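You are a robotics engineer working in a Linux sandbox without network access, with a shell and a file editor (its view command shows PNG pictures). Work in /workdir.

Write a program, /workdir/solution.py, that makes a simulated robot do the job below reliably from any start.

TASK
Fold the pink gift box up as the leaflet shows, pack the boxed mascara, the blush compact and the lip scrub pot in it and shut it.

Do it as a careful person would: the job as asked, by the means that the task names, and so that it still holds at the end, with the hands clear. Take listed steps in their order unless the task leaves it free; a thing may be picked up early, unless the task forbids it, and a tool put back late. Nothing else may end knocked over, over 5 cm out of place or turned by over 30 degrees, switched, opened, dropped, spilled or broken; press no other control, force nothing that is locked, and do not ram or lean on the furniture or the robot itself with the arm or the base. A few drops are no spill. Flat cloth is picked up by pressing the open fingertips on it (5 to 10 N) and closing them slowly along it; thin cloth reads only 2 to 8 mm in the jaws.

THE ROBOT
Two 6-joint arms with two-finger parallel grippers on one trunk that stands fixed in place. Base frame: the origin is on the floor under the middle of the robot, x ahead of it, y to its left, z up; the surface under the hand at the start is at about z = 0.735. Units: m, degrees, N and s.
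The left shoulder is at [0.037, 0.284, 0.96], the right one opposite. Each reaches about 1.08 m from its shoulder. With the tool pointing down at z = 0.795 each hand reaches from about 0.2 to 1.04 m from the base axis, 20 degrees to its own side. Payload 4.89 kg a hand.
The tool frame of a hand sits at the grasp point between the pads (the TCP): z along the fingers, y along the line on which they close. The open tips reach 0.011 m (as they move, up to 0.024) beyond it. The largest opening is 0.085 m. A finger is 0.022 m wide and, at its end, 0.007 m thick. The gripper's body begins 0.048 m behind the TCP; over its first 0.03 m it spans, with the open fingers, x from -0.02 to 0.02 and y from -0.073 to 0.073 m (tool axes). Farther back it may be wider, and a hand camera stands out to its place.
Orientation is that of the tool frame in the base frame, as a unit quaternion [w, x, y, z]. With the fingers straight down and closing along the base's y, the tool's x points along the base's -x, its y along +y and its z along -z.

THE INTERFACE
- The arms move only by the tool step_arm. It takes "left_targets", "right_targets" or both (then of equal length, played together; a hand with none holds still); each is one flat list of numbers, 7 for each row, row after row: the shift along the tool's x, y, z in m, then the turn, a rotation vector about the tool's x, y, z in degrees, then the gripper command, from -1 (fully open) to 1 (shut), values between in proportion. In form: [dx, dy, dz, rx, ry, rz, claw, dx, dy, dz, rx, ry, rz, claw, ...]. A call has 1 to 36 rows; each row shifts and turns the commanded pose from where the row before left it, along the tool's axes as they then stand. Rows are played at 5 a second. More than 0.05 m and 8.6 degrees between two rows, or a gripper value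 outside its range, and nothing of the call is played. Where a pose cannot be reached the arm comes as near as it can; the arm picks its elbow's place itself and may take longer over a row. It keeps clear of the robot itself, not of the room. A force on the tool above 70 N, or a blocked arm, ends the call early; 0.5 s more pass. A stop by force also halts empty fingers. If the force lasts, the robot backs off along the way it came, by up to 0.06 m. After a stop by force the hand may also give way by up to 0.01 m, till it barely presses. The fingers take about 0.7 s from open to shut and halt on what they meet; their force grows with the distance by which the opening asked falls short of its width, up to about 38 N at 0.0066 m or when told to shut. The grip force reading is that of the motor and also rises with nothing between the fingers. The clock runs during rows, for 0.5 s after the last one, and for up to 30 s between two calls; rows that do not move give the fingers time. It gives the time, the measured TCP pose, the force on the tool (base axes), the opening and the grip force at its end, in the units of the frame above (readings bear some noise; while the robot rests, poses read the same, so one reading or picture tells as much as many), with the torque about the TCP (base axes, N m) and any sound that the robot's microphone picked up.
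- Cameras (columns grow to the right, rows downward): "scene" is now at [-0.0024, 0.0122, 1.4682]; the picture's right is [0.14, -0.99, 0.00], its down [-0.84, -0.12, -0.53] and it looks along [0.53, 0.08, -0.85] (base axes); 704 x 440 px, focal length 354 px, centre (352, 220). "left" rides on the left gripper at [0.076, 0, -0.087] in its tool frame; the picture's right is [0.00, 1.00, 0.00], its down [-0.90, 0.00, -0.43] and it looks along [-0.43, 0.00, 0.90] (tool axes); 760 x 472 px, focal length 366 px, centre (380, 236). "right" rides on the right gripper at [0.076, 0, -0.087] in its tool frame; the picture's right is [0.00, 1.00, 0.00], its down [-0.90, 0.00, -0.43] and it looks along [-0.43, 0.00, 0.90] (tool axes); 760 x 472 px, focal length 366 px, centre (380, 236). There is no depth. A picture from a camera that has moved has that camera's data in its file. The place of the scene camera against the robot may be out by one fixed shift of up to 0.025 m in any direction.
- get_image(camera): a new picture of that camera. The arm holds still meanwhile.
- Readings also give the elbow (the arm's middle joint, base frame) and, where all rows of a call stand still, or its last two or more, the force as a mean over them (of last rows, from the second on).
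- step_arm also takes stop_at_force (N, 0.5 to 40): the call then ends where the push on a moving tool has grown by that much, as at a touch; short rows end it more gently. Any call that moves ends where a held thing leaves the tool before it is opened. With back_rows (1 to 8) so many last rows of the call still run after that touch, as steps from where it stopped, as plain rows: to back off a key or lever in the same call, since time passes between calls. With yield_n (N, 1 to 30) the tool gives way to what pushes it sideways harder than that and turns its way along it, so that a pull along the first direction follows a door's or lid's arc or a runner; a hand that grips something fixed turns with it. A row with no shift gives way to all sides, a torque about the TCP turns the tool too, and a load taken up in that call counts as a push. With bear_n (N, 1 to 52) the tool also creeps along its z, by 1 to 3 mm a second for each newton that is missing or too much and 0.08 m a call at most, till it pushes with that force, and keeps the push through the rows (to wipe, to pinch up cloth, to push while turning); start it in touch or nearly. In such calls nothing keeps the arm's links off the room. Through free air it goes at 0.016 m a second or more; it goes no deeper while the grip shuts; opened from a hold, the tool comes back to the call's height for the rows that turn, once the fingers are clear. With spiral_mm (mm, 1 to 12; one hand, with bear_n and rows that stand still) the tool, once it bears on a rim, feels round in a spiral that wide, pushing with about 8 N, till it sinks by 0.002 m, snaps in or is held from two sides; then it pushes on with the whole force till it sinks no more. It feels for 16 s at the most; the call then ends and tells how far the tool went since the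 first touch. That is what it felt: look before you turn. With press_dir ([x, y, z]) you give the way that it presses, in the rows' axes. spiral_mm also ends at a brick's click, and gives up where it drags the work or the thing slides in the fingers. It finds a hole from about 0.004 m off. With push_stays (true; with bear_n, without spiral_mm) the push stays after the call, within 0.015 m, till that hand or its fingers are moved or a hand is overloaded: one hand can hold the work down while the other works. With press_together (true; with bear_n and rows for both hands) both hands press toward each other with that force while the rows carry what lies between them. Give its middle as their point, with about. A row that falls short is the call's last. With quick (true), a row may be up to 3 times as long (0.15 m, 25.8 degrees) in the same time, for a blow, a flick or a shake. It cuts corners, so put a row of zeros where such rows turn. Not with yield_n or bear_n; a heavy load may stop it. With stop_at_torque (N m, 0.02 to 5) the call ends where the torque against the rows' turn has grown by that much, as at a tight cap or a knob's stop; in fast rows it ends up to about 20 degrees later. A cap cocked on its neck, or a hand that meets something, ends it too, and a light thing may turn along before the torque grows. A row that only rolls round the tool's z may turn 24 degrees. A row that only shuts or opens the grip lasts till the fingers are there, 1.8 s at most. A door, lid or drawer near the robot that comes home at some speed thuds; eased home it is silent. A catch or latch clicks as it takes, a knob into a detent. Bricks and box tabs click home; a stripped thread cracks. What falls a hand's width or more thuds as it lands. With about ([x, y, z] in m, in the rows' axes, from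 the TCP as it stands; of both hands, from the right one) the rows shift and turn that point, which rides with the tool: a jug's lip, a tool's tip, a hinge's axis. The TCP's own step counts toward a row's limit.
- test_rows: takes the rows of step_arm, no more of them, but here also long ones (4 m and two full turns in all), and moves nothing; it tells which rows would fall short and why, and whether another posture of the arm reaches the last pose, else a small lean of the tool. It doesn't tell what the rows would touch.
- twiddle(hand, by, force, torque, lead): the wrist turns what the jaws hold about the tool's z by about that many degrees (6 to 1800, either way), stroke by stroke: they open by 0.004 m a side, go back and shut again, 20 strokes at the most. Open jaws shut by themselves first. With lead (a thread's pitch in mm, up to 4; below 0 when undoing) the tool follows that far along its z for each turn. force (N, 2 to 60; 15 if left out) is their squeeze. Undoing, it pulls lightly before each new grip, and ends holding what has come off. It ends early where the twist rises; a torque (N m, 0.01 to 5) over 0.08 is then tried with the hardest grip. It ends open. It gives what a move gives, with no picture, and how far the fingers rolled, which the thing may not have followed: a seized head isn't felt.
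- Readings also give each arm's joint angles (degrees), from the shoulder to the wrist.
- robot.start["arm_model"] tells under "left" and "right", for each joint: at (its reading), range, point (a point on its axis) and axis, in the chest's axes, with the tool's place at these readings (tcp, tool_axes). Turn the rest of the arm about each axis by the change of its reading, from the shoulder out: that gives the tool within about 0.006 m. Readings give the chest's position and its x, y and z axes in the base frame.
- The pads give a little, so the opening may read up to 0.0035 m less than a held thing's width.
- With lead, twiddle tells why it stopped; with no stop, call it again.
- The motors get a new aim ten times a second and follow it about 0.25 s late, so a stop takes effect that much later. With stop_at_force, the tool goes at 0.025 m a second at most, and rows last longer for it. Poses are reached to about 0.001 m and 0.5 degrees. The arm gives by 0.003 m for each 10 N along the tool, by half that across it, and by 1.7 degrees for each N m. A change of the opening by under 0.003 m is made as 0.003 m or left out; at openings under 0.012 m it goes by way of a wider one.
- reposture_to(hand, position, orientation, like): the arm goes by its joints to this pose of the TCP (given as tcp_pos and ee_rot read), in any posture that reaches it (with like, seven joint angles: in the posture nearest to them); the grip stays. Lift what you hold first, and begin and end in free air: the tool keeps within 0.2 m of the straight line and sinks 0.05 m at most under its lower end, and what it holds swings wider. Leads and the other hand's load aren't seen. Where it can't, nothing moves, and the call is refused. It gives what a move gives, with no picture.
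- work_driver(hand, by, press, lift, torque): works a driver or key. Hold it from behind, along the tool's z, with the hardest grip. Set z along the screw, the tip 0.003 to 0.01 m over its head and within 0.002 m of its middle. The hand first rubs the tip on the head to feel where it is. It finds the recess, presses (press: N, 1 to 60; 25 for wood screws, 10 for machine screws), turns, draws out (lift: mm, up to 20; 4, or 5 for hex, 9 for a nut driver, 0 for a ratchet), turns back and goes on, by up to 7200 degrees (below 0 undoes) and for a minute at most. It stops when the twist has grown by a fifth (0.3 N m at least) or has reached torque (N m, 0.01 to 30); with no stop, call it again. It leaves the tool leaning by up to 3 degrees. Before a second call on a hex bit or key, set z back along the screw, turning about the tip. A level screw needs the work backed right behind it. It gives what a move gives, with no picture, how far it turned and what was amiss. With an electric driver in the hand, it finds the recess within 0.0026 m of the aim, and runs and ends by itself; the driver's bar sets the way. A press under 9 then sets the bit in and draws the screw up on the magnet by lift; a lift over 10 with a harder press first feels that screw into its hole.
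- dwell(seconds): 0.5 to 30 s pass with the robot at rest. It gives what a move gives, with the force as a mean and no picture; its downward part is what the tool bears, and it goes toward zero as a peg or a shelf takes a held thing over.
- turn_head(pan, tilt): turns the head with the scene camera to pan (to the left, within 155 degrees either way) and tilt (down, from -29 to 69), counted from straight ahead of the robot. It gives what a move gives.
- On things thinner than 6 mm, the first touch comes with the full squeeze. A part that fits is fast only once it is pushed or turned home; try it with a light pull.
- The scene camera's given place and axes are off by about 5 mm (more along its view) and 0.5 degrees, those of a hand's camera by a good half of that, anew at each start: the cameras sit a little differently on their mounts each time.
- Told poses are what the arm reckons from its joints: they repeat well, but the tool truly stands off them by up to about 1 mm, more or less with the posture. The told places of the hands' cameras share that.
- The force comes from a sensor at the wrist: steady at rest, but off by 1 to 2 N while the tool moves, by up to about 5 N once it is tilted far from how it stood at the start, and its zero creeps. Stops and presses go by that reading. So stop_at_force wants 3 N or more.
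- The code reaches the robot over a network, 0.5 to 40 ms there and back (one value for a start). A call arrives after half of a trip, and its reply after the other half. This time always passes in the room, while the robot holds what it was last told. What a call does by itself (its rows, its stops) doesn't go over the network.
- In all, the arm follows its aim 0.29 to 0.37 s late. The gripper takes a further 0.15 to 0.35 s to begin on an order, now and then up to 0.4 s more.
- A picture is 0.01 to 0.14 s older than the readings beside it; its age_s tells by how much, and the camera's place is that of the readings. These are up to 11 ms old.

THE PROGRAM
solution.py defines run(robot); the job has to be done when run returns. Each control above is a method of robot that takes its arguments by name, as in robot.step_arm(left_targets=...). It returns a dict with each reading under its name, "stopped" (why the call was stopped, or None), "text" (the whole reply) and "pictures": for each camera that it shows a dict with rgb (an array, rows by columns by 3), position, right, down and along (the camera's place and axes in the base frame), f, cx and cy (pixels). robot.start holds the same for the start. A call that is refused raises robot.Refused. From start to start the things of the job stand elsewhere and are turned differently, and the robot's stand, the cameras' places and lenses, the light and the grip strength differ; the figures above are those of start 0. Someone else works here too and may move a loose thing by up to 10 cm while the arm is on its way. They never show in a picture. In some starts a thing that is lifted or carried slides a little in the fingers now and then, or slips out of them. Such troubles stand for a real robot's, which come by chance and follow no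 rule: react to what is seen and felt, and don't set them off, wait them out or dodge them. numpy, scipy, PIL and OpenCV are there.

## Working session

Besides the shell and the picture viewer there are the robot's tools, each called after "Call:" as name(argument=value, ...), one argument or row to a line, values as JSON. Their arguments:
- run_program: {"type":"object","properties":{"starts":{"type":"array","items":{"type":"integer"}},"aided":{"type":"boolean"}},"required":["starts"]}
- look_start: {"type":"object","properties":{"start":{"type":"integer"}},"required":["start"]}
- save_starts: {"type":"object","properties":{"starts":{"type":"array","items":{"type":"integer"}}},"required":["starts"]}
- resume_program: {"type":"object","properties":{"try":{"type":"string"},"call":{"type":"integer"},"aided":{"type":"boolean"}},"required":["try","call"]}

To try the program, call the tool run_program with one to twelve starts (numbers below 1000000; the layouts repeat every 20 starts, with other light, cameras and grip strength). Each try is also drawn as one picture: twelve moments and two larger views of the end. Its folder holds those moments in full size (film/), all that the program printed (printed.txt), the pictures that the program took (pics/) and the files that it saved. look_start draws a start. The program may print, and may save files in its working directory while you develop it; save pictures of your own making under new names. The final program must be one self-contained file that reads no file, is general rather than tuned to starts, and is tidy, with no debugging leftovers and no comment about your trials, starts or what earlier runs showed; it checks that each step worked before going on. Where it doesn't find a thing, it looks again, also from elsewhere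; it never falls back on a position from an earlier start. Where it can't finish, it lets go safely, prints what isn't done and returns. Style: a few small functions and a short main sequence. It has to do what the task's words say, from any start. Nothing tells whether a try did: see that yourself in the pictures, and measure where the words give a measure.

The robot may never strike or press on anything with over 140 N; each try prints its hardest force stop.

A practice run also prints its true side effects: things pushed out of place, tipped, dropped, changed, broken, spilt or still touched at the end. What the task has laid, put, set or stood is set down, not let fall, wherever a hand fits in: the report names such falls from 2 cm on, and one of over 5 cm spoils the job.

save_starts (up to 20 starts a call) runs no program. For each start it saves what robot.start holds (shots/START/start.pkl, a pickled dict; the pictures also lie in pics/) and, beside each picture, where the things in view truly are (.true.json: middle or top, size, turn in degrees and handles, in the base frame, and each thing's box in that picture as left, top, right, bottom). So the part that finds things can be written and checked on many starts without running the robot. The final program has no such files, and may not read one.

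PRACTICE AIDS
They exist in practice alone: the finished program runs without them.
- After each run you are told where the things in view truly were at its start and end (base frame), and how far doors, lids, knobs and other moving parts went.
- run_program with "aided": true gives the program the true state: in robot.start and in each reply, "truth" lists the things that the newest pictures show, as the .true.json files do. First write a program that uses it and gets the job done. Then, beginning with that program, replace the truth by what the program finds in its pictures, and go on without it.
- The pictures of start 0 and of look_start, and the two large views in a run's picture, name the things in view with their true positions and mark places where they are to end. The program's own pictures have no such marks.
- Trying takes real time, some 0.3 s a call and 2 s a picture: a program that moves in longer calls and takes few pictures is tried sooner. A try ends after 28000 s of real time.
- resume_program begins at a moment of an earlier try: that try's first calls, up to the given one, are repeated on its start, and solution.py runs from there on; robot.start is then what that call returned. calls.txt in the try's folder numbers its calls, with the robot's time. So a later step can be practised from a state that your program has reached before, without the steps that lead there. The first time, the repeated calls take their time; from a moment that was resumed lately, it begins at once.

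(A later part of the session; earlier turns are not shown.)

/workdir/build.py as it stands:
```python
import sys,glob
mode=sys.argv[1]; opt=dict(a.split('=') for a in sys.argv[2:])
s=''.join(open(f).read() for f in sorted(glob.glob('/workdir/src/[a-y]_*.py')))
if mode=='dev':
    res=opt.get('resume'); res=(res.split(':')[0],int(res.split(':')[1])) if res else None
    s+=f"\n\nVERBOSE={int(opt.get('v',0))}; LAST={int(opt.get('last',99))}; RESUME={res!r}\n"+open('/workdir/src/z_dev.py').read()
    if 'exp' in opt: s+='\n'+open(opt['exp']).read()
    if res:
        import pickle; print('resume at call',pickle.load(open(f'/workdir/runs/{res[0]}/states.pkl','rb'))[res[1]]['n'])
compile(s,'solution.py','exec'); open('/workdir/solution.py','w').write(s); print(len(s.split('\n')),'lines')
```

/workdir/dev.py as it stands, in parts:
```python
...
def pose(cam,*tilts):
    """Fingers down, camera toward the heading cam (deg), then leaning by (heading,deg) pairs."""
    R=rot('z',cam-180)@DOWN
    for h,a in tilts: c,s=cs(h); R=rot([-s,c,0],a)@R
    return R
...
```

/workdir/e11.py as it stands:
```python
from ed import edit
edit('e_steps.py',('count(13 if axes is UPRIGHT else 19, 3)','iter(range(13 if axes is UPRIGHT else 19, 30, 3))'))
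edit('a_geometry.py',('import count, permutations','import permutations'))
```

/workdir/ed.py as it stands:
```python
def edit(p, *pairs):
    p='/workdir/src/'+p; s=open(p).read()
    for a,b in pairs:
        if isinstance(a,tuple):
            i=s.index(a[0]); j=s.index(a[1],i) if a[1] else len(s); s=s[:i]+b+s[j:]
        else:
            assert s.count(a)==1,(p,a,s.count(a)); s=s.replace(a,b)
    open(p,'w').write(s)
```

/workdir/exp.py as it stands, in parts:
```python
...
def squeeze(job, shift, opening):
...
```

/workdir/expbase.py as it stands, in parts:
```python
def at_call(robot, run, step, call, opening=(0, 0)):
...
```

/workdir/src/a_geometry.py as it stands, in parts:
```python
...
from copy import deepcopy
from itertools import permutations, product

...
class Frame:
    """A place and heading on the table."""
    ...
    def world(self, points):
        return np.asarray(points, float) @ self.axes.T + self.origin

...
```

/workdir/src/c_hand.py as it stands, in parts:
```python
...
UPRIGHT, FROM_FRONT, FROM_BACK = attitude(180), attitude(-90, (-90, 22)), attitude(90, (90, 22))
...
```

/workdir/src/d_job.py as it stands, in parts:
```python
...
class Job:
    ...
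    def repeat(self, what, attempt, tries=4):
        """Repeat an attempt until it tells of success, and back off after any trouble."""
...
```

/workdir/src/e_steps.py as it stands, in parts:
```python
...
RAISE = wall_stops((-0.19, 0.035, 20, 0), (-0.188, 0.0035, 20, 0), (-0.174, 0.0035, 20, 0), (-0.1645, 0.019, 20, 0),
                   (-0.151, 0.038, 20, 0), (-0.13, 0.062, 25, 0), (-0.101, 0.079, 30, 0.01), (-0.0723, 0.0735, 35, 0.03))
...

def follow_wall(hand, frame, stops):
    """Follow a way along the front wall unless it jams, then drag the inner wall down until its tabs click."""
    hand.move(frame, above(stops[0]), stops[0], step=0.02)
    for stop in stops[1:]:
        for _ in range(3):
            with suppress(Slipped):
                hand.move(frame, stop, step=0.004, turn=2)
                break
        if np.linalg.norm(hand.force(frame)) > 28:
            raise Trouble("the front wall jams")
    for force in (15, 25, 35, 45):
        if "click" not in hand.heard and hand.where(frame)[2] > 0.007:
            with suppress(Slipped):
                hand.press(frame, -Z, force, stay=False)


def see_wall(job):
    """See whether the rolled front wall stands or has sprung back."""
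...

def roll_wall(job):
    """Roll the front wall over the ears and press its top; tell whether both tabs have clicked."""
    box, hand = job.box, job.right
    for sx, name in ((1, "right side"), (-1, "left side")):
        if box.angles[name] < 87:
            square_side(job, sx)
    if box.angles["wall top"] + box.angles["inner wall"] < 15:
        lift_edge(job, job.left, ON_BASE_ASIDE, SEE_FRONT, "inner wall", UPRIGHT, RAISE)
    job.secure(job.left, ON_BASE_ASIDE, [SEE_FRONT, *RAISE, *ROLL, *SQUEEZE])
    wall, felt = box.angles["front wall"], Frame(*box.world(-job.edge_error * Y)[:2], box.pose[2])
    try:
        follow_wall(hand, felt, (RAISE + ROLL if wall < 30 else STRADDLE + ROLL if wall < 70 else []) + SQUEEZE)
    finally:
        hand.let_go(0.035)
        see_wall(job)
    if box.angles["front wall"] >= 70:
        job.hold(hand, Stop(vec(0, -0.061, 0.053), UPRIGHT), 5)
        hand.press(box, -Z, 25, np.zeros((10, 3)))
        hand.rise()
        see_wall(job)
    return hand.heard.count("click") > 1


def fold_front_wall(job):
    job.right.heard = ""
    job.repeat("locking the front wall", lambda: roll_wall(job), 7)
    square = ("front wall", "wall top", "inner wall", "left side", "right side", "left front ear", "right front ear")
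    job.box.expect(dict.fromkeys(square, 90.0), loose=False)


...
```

Call:
resume_program(
  try="074_start154",
  call=297,
  aided=true,
)

```text
start 154: the program ran to its end; ended at 553 s after 15 calls; force stops 0; side effects: gift is still touched; picture: runs/079_start154/film.png
truly, at the start (base frame, m): pink gift box middle [0.458, 0.189, 0.736], turned -13.0 degrees; boxed mascara middle [0.463, -0.273, 0.749], turned -160.0 degrees; pink gift box inside top [0.459, 0.191, 0.738], turned -13.0 degrees; blush compact middle [0.455, -0.196, 0.748], turned -177.0 degrees; lip scrub pot middle [0.411, -0.131, 0.749], turned -156.0 degrees; gift box leaflet middle [0.781, 0.144, 0.868], turned -78.0 degrees; pink gift box right back ear middle [0.584, 0.253, 0.736], turned to 0.0 degrees (shut 90.0, open 0.0); pink gift box right lid wing middle [0.594, 0.343, 0.736], turned to 0.0 degrees (shut 90.0, open 0.0); pink gift box right side middle [0.564, 0.165, 0.736], turned to -0.0 degrees (shut 90.0, open 0.0); spares tray middle [0.443, -0.197, 0.743], turned -165.0 degrees; pink gift box lid middle [0.498, 0.362, 0.736], turned to -0.0 degrees (shut 90.0, open 0.0); pink gift box back wall middle [0.479, 0.278, 0.736], turned to -0.0 degrees (shut 90.0, open 0.0); pink gift box right front ear middle [0.543, 0.075, 0.736], turned to -0.0 degrees (shut 90.0, open 0.0); pink gift box lid flap middle [0.517, 0.441, 0.736], turned to 0.0 degrees (shut 90.0, open 0.0); pink gift box inner wall middle [0.425, 0.047, 0.736], turned to 0.0 degrees (shut 90.0, open 0.0); pink gift box front wall middle [0.438, 0.1, 0.736], turned to -0.0 degrees (shut 90.0, open 0.0)
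truly, at the end (base frame, m): pink gift box middle [0.464, 0.194, 0.736], turned 0.0 degrees; boxed mascara middle [0.463, -0.273, 0.749], turned -160.0 degrees; pink gift box inside top [0.464, 0.196, 0.738], turned 0.0 degrees; blush compact middle [0.455, -0.196, 0.748], turned -177.0 degrees; lip scrub pot middle [0.411, -0.131, 0.749], turned -156.0 degrees; pink gift box back wall middle [0.464, 0.286, 0.737], turned to 0.0 degrees (shut 90.0, open 0.0); pink gift box right back ear middle [0.52, 0.257, 0.761], turned to 90.3 degrees (shut 90.0, open 0.0); pink gift box left back ear middle [0.407, 0.258, 0.761], turned to 90.1 degrees (shut 90.0, open 0.0); pink gift box inner wall middle [0.463, 0.124, 0.785], turned to 64.1 degrees (shut 90.0, open 0.0); pink gift box wall top middle [0.463, 0.099, 0.779], turned to 55.4 degrees (shut 90.0, open 0.0); pink gift box right side middle [0.547, 0.194, 0.761], turned to 90.3 degrees (shut 90.0, open 0.0); pink gift box left side middle [0.38, 0.195, 0.761], turned to 90.0 degrees (shut 90.0, open 0.0); pink gift box front wall middle [0.463, 0.113, 0.756], turned to 52.3 degrees (shut 90.0, open 0.0); pink gift box lid middle [0.464, 0.372, 0.737], turned to -0.0 degrees (shut 90.0, open 0.0); pink gift box left front ear middle [0.409, 0.131, 0.761], turned to 89.7 degrees (shut 90.0, open 0.0); pink gift box right lid wing middle [0.562, 0.374, 0.737], turned to 0.1 degrees (shut 90.0, open 0.0)
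truly, parts that move: pink gift box right back ear turns from 90 (shut) to 0 (open) degrees: 0 at the start, 0 to 90.3 on the way, 90.3 at the end; pink gift box right lid wing turns from 90 (shut) to 0 (open) degrees: 0 at the start, 0 to 0.1 on the way, 0.1 at the end; pink gift box right side turns from 90 (shut) to 0 (open) degrees: -0 at the start, -0 to 90.3 on the way, 90.3 at the end; pink gift box lid turns from 90 (shut) to 0 (open) degrees: -0 at the start, -0 to -0 on the way, -0 at the end; pink gift box back wall turns from 90 (shut) to 0 (open) degrees: -0 at the start, -0 to -0 on the way, 0 at the end; pink gift box right front ear turns from 90 (shut) to 0 (open) degrees: -0 at the start, -0 to -0 on the way, -0 at the end; pink gift box lid flap turns from 90 (shut) to 0 (open) degrees: 0 at the start, 0 to 0 on the way, 0 at the end; pink gift box inner wall turns from 90 (shut) to 0 (open) degrees: 0 at the start, 0 to 109 on the way, 64.1 at the end
```

```bash
cd /workdir; grep TRIAL runs/079_start154/log.txt; sed -i 's/^TRIALS = .*/TRIALS = ((-0.003, 0.0075), (-0.003, 0.004))/' exp.py; python build.py dev v=0 exp=exp.py
```

```text
TRIAL 0.003 0.004  90.5/68.6/108.7 [-61.  15.][-10.   6.]g5.4 | 90.5/68.6/108.6 [-61.  15.][-10.   6.]g5.9 | 15: 90.5/68.6/108.5 [-60.   3.][-6.  4.]g3.9 52.3/55.4/64.1 [-59. 110.][-0.  1.]g0.1
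1417 lines
```

Call:
resume_program(
  try="074_start154",
  call=297,
  aided=true,
)

```text
start 154: the program ran to its end; ended at 543 s after 15 calls; force stops 0; side effects: gift is still touched; picture: runs/080_start154/film.png
truly, at the start (base frame, m): pink gift box middle [0.458, 0.189, 0.736], turned -13.0 degrees; boxed mascara middle [0.463, -0.273, 0.749], turned -160.0 degrees; pink gift box inside top [0.459, 0.191, 0.738], turned -13.0 degrees; blush compact middle [0.455, -0.196, 0.748], turned -177.0 degrees; lip scrub pot middle [0.411, -0.131, 0.749], turned -156.0 degrees; gift box leaflet middle [0.781, 0.144, 0.868], turned -78.0 degrees; pink gift box right back ear middle [0.584, 0.253, 0.736], turned to 0.0 degrees (shut 90.0, open 0.0); pink gift box right lid wing middle [0.594, 0.343, 0.736], turned to 0.0 degrees (shut 90.0, open 0.0); pink gift box right side middle [0.564, 0.165, 0.736], turned to -0.0 degrees (shut 90.0, open 0.0); spares tray middle [0.443, -0.197, 0.743], turned -165.0 degrees; pink gift box lid middle [0.498, 0.362, 0.736], turned to -0.0 degrees (shut 90.0, open 0.0); pink gift box back wall middle [0.479, 0.278, 0.736], turned to -0.0 degrees (shut 90.0, open 0.0); pink gift box right front ear middle [0.543, 0.075, 0.736], turned to -0.0 degrees (shut 90.0, open 0.0); pink gift box lid flap middle [0.517, 0.441, 0.736], turned to 0.0 degrees (shut 90.0, open 0.0); pink gift box inner wall middle [0.425, 0.047, 0.736], turned to 0.0 degrees (shut 90.0, open 0.0); pink gift box front wall middle [0.438, 0.1, 0.736], turned to -0.0 degrees (shut 90.0, open 0.0)
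truly, at the end (base frame, m): pink gift box middle [0.463, 0.193, 0.736], turned 0.0 degrees; boxed mascara middle [0.463, -0.273, 0.749], turned -160.0 degrees; pink gift box inside top [0.463, 0.195, 0.738], turned 0.0 degrees; blush compact middle [0.455, -0.196, 0.748], turned -177.0 degrees; lip scrub pot middle [0.411, -0.131, 0.749], turned -156.0 degrees; pink gift box back wall middle [0.464, 0.284, 0.736], turned to 0.0 degrees (shut 90.0, open 0.0); pink gift box right back ear middle [0.52, 0.256, 0.761], turned to 90.3 degrees (shut 90.0, open 0.0); pink gift box left back ear middle [0.407, 0.256, 0.761], turned to 90.1 degrees (shut 90.0, open 0.0); pink gift box wall top middle [0.463, 0.129, 0.786], turned to 80.4 degrees (shut 90.0, open 0.0); pink gift box right side middle [0.547, 0.193, 0.761], turned to 90.3 degrees (shut 90.0, open 0.0); pink gift box left side middle [0.379, 0.193, 0.761], turned to 90.1 degrees (shut 90.0, open 0.0); pink gift box inner wall middle [0.463, 0.133, 0.762], turned to 98.7 degrees (shut 90.0, open 0.0); pink gift box front wall middle [0.463, 0.126, 0.761], turned to 89.5 degrees (shut 90.0, open 0.0); pink gift box lid middle [0.464, 0.37, 0.736], turned to -0.0 degrees (shut 90.0, open 0.0); pink gift box left front ear middle [0.409, 0.13, 0.761], turned to 89.6 degrees (shut 90.0, open 0.0); pink gift box right lid wing middle [0.562, 0.373, 0.737], turned to 0.1 degrees (shut 90.0, open 0.0)
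truly, parts that move: pink gift box right back ear turns from 90 (shut) to 0 (open) degrees: 0 at the start, 0 to 90.3 on the way, 90.3 at the end; pink gift box right lid wing turns from 90 (shut) to 0 (open) degrees: 0 at the start, 0 to 0.1 on the way, 0.1 at the end; pink gift box right side turns from 90 (shut) to 0 (open) degrees: -0 at the start, -0 to 90.3 on the way, 90.3 at the end; pink gift box lid turns from 90 (shut) to 0 (open) degrees: -0 at the start, -0 to -0 on the way, -0 at the end; pink gift box back wall turns from 90 (shut) to 0 (open) degrees: -0 at the start, -0 to 0.7 on the way, 0 at the end; pink gift box right front ear turns from 90 (shut) to 0 (open) degrees: -0 at the start, -0 to -0 on the way, -0 at the end; pink gift box lid flap turns from 90 (shut) to 0 (open) degrees: 0 at the start, 0 to 0 on the way, 0 at the end; pink gift box inner wall turns from 90 (shut) to 0 (open) degrees: 0 at the start, 0 to 109.4 on the way, 98.7 at the end
```

```bash
cd /workdir; grep TRIAL runs/080_start154/log.txt
```

```text
TRIAL -0.003 0.0075 click, click 89.9/70.7/109.4 [-65.  13.][-1. -3.]g19.8 | 89.9/71.1/109.0 [-65.  13.][0. 0.]g4.9 | 15: 89.6/80.4/100.0 [-65.   4.][-5.  8.]g5.1 89.5/80.4/98.7 [-64. 110.][-1.  1.]g0.0
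```

```bash
cd /workdir; cat > e12.py <<'E'
from ed import edit
edit('e_steps.py',
('''def roll_wall(job):
    """Roll the front wall over the ears and press its top; tell whether both tabs have clicked."""''',
'''def roll_wall(job, outward):
    """Roll the front wall over the ears, that far outward of where it is seen, and tell whether both tabs have clicked."""'''),
('''"inner wall", UPRIGHT, RAISE)
''','''"inner wall", UPRIGHT, RAISE)
        outward = job.edge_error
'''),
('''    wall, felt = box.angles["front wall"], Frame(*box.world(-job.edge_error * Y)[:2], box.pose[2])''',
 '''    wall, frame = box.angles["front wall"], Frame(*box.world(-outward * Y)[:2], box.pose[2])'''),
('follow_wall(hand, felt, ','follow_wall(hand, frame, '),
('''    job.right.heard = ""
    job.repeat("locking the front wall", lambda: roll_wall(job), 7)''',
'''    job.right.heard, offsets = "", cycle((0.0005, 0.002, 0.0035))
    job.repeat("locking the front wall", lambda: roll_wall(job, next(offsets)), 9)'''))
edit('a_geometry.py',('import permutations','import cycle, permutations'))
E
python e12.py
cat >> exp.py <<'E'
def run(robot):
    job = at_call(robot, '074_start154', 4, 297)
    squeeze(job, 0.003, 0.0075); see_wall(job); offsets = cycle((0.002, 0.0035, 0.0005))
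    job.repeat("locking the front wall", lambda: roll_wall(job, next(offsets)), 5)
E
python build.py dev v=0 exp=exp.py
```

```text
1422 lines
```

Call:
resume_program(
  try="074_start154",
  call=297,
  aided=true,
)

```text
start 154: the program ran to its end; ended at 607 s after 52 calls; force stops 0; side effects: gift is still touched; picture: runs/081_start154/film.png
truly, at the start (base frame, m): pink gift box middle [0.458, 0.189, 0.736], turned -13.0 degrees; boxed mascara middle [0.463, -0.273, 0.749], turned -160.0 degrees; pink gift box inside top [0.459, 0.191, 0.738], turned -13.0 degrees; blush compact middle [0.455, -0.196, 0.748], turned -177.0 degrees; lip scrub pot middle [0.411, -0.131, 0.749], turned -156.0 degrees; gift box leaflet middle [0.781, 0.144, 0.868], turned -78.0 degrees; pink gift box right back ear middle [0.584, 0.253, 0.736], turned to 0.0 degrees (shut 90.0, open 0.0); pink gift box right lid wing middle [0.594, 0.343, 0.736], turned to 0.0 degrees (shut 90.0, open 0.0); pink gift box right side middle [0.564, 0.165, 0.736], turned to -0.0 degrees (shut 90.0, open 0.0); spares tray middle [0.443, -0.197, 0.743], turned -165.0 degrees; pink gift box lid middle [0.498, 0.362, 0.736], turned to -0.0 degrees (shut 90.0, open 0.0); pink gift box back wall middle [0.479, 0.278, 0.736], turned to -0.0 degrees (shut 90.0, open 0.0); pink gift box right front ear middle [0.543, 0.075, 0.736], turned to -0.0 degrees (shut 90.0, open 0.0); pink gift box lid flap middle [0.517, 0.441, 0.736], turned to 0.0 degrees (shut 90.0, open 0.0); pink gift box inner wall middle [0.425, 0.047, 0.736], turned to 0.0 degrees (shut 90.0, open 0.0); pink gift box front wall middle [0.438, 0.1, 0.736], turned to -0.0 degrees (shut 90.0, open 0.0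)
truly, at the end (base frame, m): pink gift box middle [0.463, 0.193, 0.736], turned 0.0 degrees; boxed mascara middle [0.463, -0.273, 0.749], turned -160.0 degrees; pink gift box inside top [0.463, 0.195, 0.738], turned 0.0 degrees; blush compact middle [0.455, -0.196, 0.748], turned -177.0 degrees; lip scrub pot middle [0.411, -0.131, 0.749], turned -156.0 degrees; pink gift box back wall middle [0.464, 0.285, 0.736], turned to 0.0 degrees (shut 90.0, open 0.0); pink gift box right back ear middle [0.52, 0.256, 0.761], turned to 90.3 degrees (shut 90.0, open 0.0); pink gift box left back ear middle [0.407, 0.257, 0.761], turned to 90.0 degrees (shut 90.0, open 0.0); pink gift box right side middle [0.547, 0.193, 0.761], turned to 90.3 degrees (shut 90.0, open 0.0); pink gift box left side middle [0.379, 0.194, 0.761], turned to 90.1 degrees (shut 90.0, open 0.0); pink gift box lid middle [0.464, 0.371, 0.737], turned to -0.0 degrees (shut 90.0, open 0.0); pink gift box inner wall middle [0.463, 0.134, 0.761], turned to 86.6 degrees (shut 90.0, open 0.0); pink gift box wall top middle [0.463, 0.13, 0.785], turned to 92.6 degrees (shut 90.0, open 0.0); pink gift box front wall middle [0.463, 0.126, 0.761], turned to 89.4 degrees (shut 90.0, open 0.0); pink gift box left front ear middle [0.408, 0.13, 0.761], turned to 89.6 degrees (shut 90.0, open 0.0); pink gift box right lid wing middle [0.562, 0.373, 0.737], turned to 0.1 degrees (shut 90.0, open 0.0)
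truly, parts that move: pink gift box right back ear turns from 90 (shut) to 0 (open) degrees: 0 at the start, 0 to 90.3 on the way, 90.3 at the end; pink gift box right lid wing turns from 90 (shut) to 0 (open) degrees: 0 at the start, 0 to 0.1 on the way, 0.1 at the end; pink gift box right side turns from 90 (shut) to 0 (open) degrees: -0 at the start, -0 to 90.3 on the way, 90.3 at the end; pink gift box lid turns from 90 (shut) to 0 (open) degrees: -0 at the start, -0.1 to -0 on the way, -0 at the end; pink gift box back wall turns from 90 (shut) to 0 (open) degrees: -0 at the start, -0 to 0.9 on the way, 0 at the end; pink gift box right front ear turns from 90 (shut) to 0 (open) degrees: -0 at the start, -0 to -0 on the way, -0 at the end; pink gift box lid flap turns from 90 (shut) to 0 (open) degrees: 0 at the start, 0 to 0 on the way, 0 at the end; pink gift box inner wall turns from 90 (shut) to 0 (open) degrees: 0 at the start, 0 to 109 on the way, 86.6 at the end
```

```bash
cd /workdir; cut -c1-200 runs/081_start154/log.txt | sed 's/L[BF]E=[^ ]* //g; s/RBE=[^ ]* //'
```

```text
 #300 525s look r  (0.464,0.194,-0.0) a=0.92/262 err(0.5,1.1,0.1) FW=89/90 IW=101/108 LS=90/90 RFE=91 RS=90/90 WT=76/70
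TRIAL 0.003 0.0075  90.5/68.6/108.8 [-61.  15.][-9.  6.]g5.6 | 90.5/68.6/108.6 [-61.  15.][-10.   6.]g5.9 | 15: 90.5/68.6/108.5 [-60.   3.][-6.  5.]g3.4 52.3/55.4/64.2 [-59. 110.][-0.  1.]g0.2
 #315 556s look r front wall (0.463,0.195,-0.1) a=0.74/324 err(0.2,0.2,0.2) FW=53/52 IW=101/64 LS=90/90 RFE=91 RS=90/90 WT=77/55
 #318 559s look r  (0.464,0.195,-0.0) a=0.95/261 err(0.4,0.3,0.2) FW=53/52 IW=63/64 LS=90/90 RFE=91 RS=90/90 WT=56/55
   #325 ! stopped in row 5 (right hand): the held thing left the tool; the commanded pose is now the measured one
 #341 594s look r front wall (0.464,0.194,-0.0) a=0.93/292 err(1.0,0.9,0.2) FW=89/90 IW=101/103 LS=90/90 RFE=91 RS=91/90 WT=77/76
   #344 > heard: click, click
 #349 606s look r front wall (0.464,0.194,-0.0) a=0.94/302 err(0.7,0.8,0.2) FW=89/89 IW=101/87 LS=90/90 RFE=91 RS=91/90 WT=78/93
```

```bash
cd /workdir && python build.py final && wc -l solution.py && python -m pyflakes solution.py 2>&1 | head
```

```text
1305 lines
1304 solution.py
python3.13: No module named pyflakes
```

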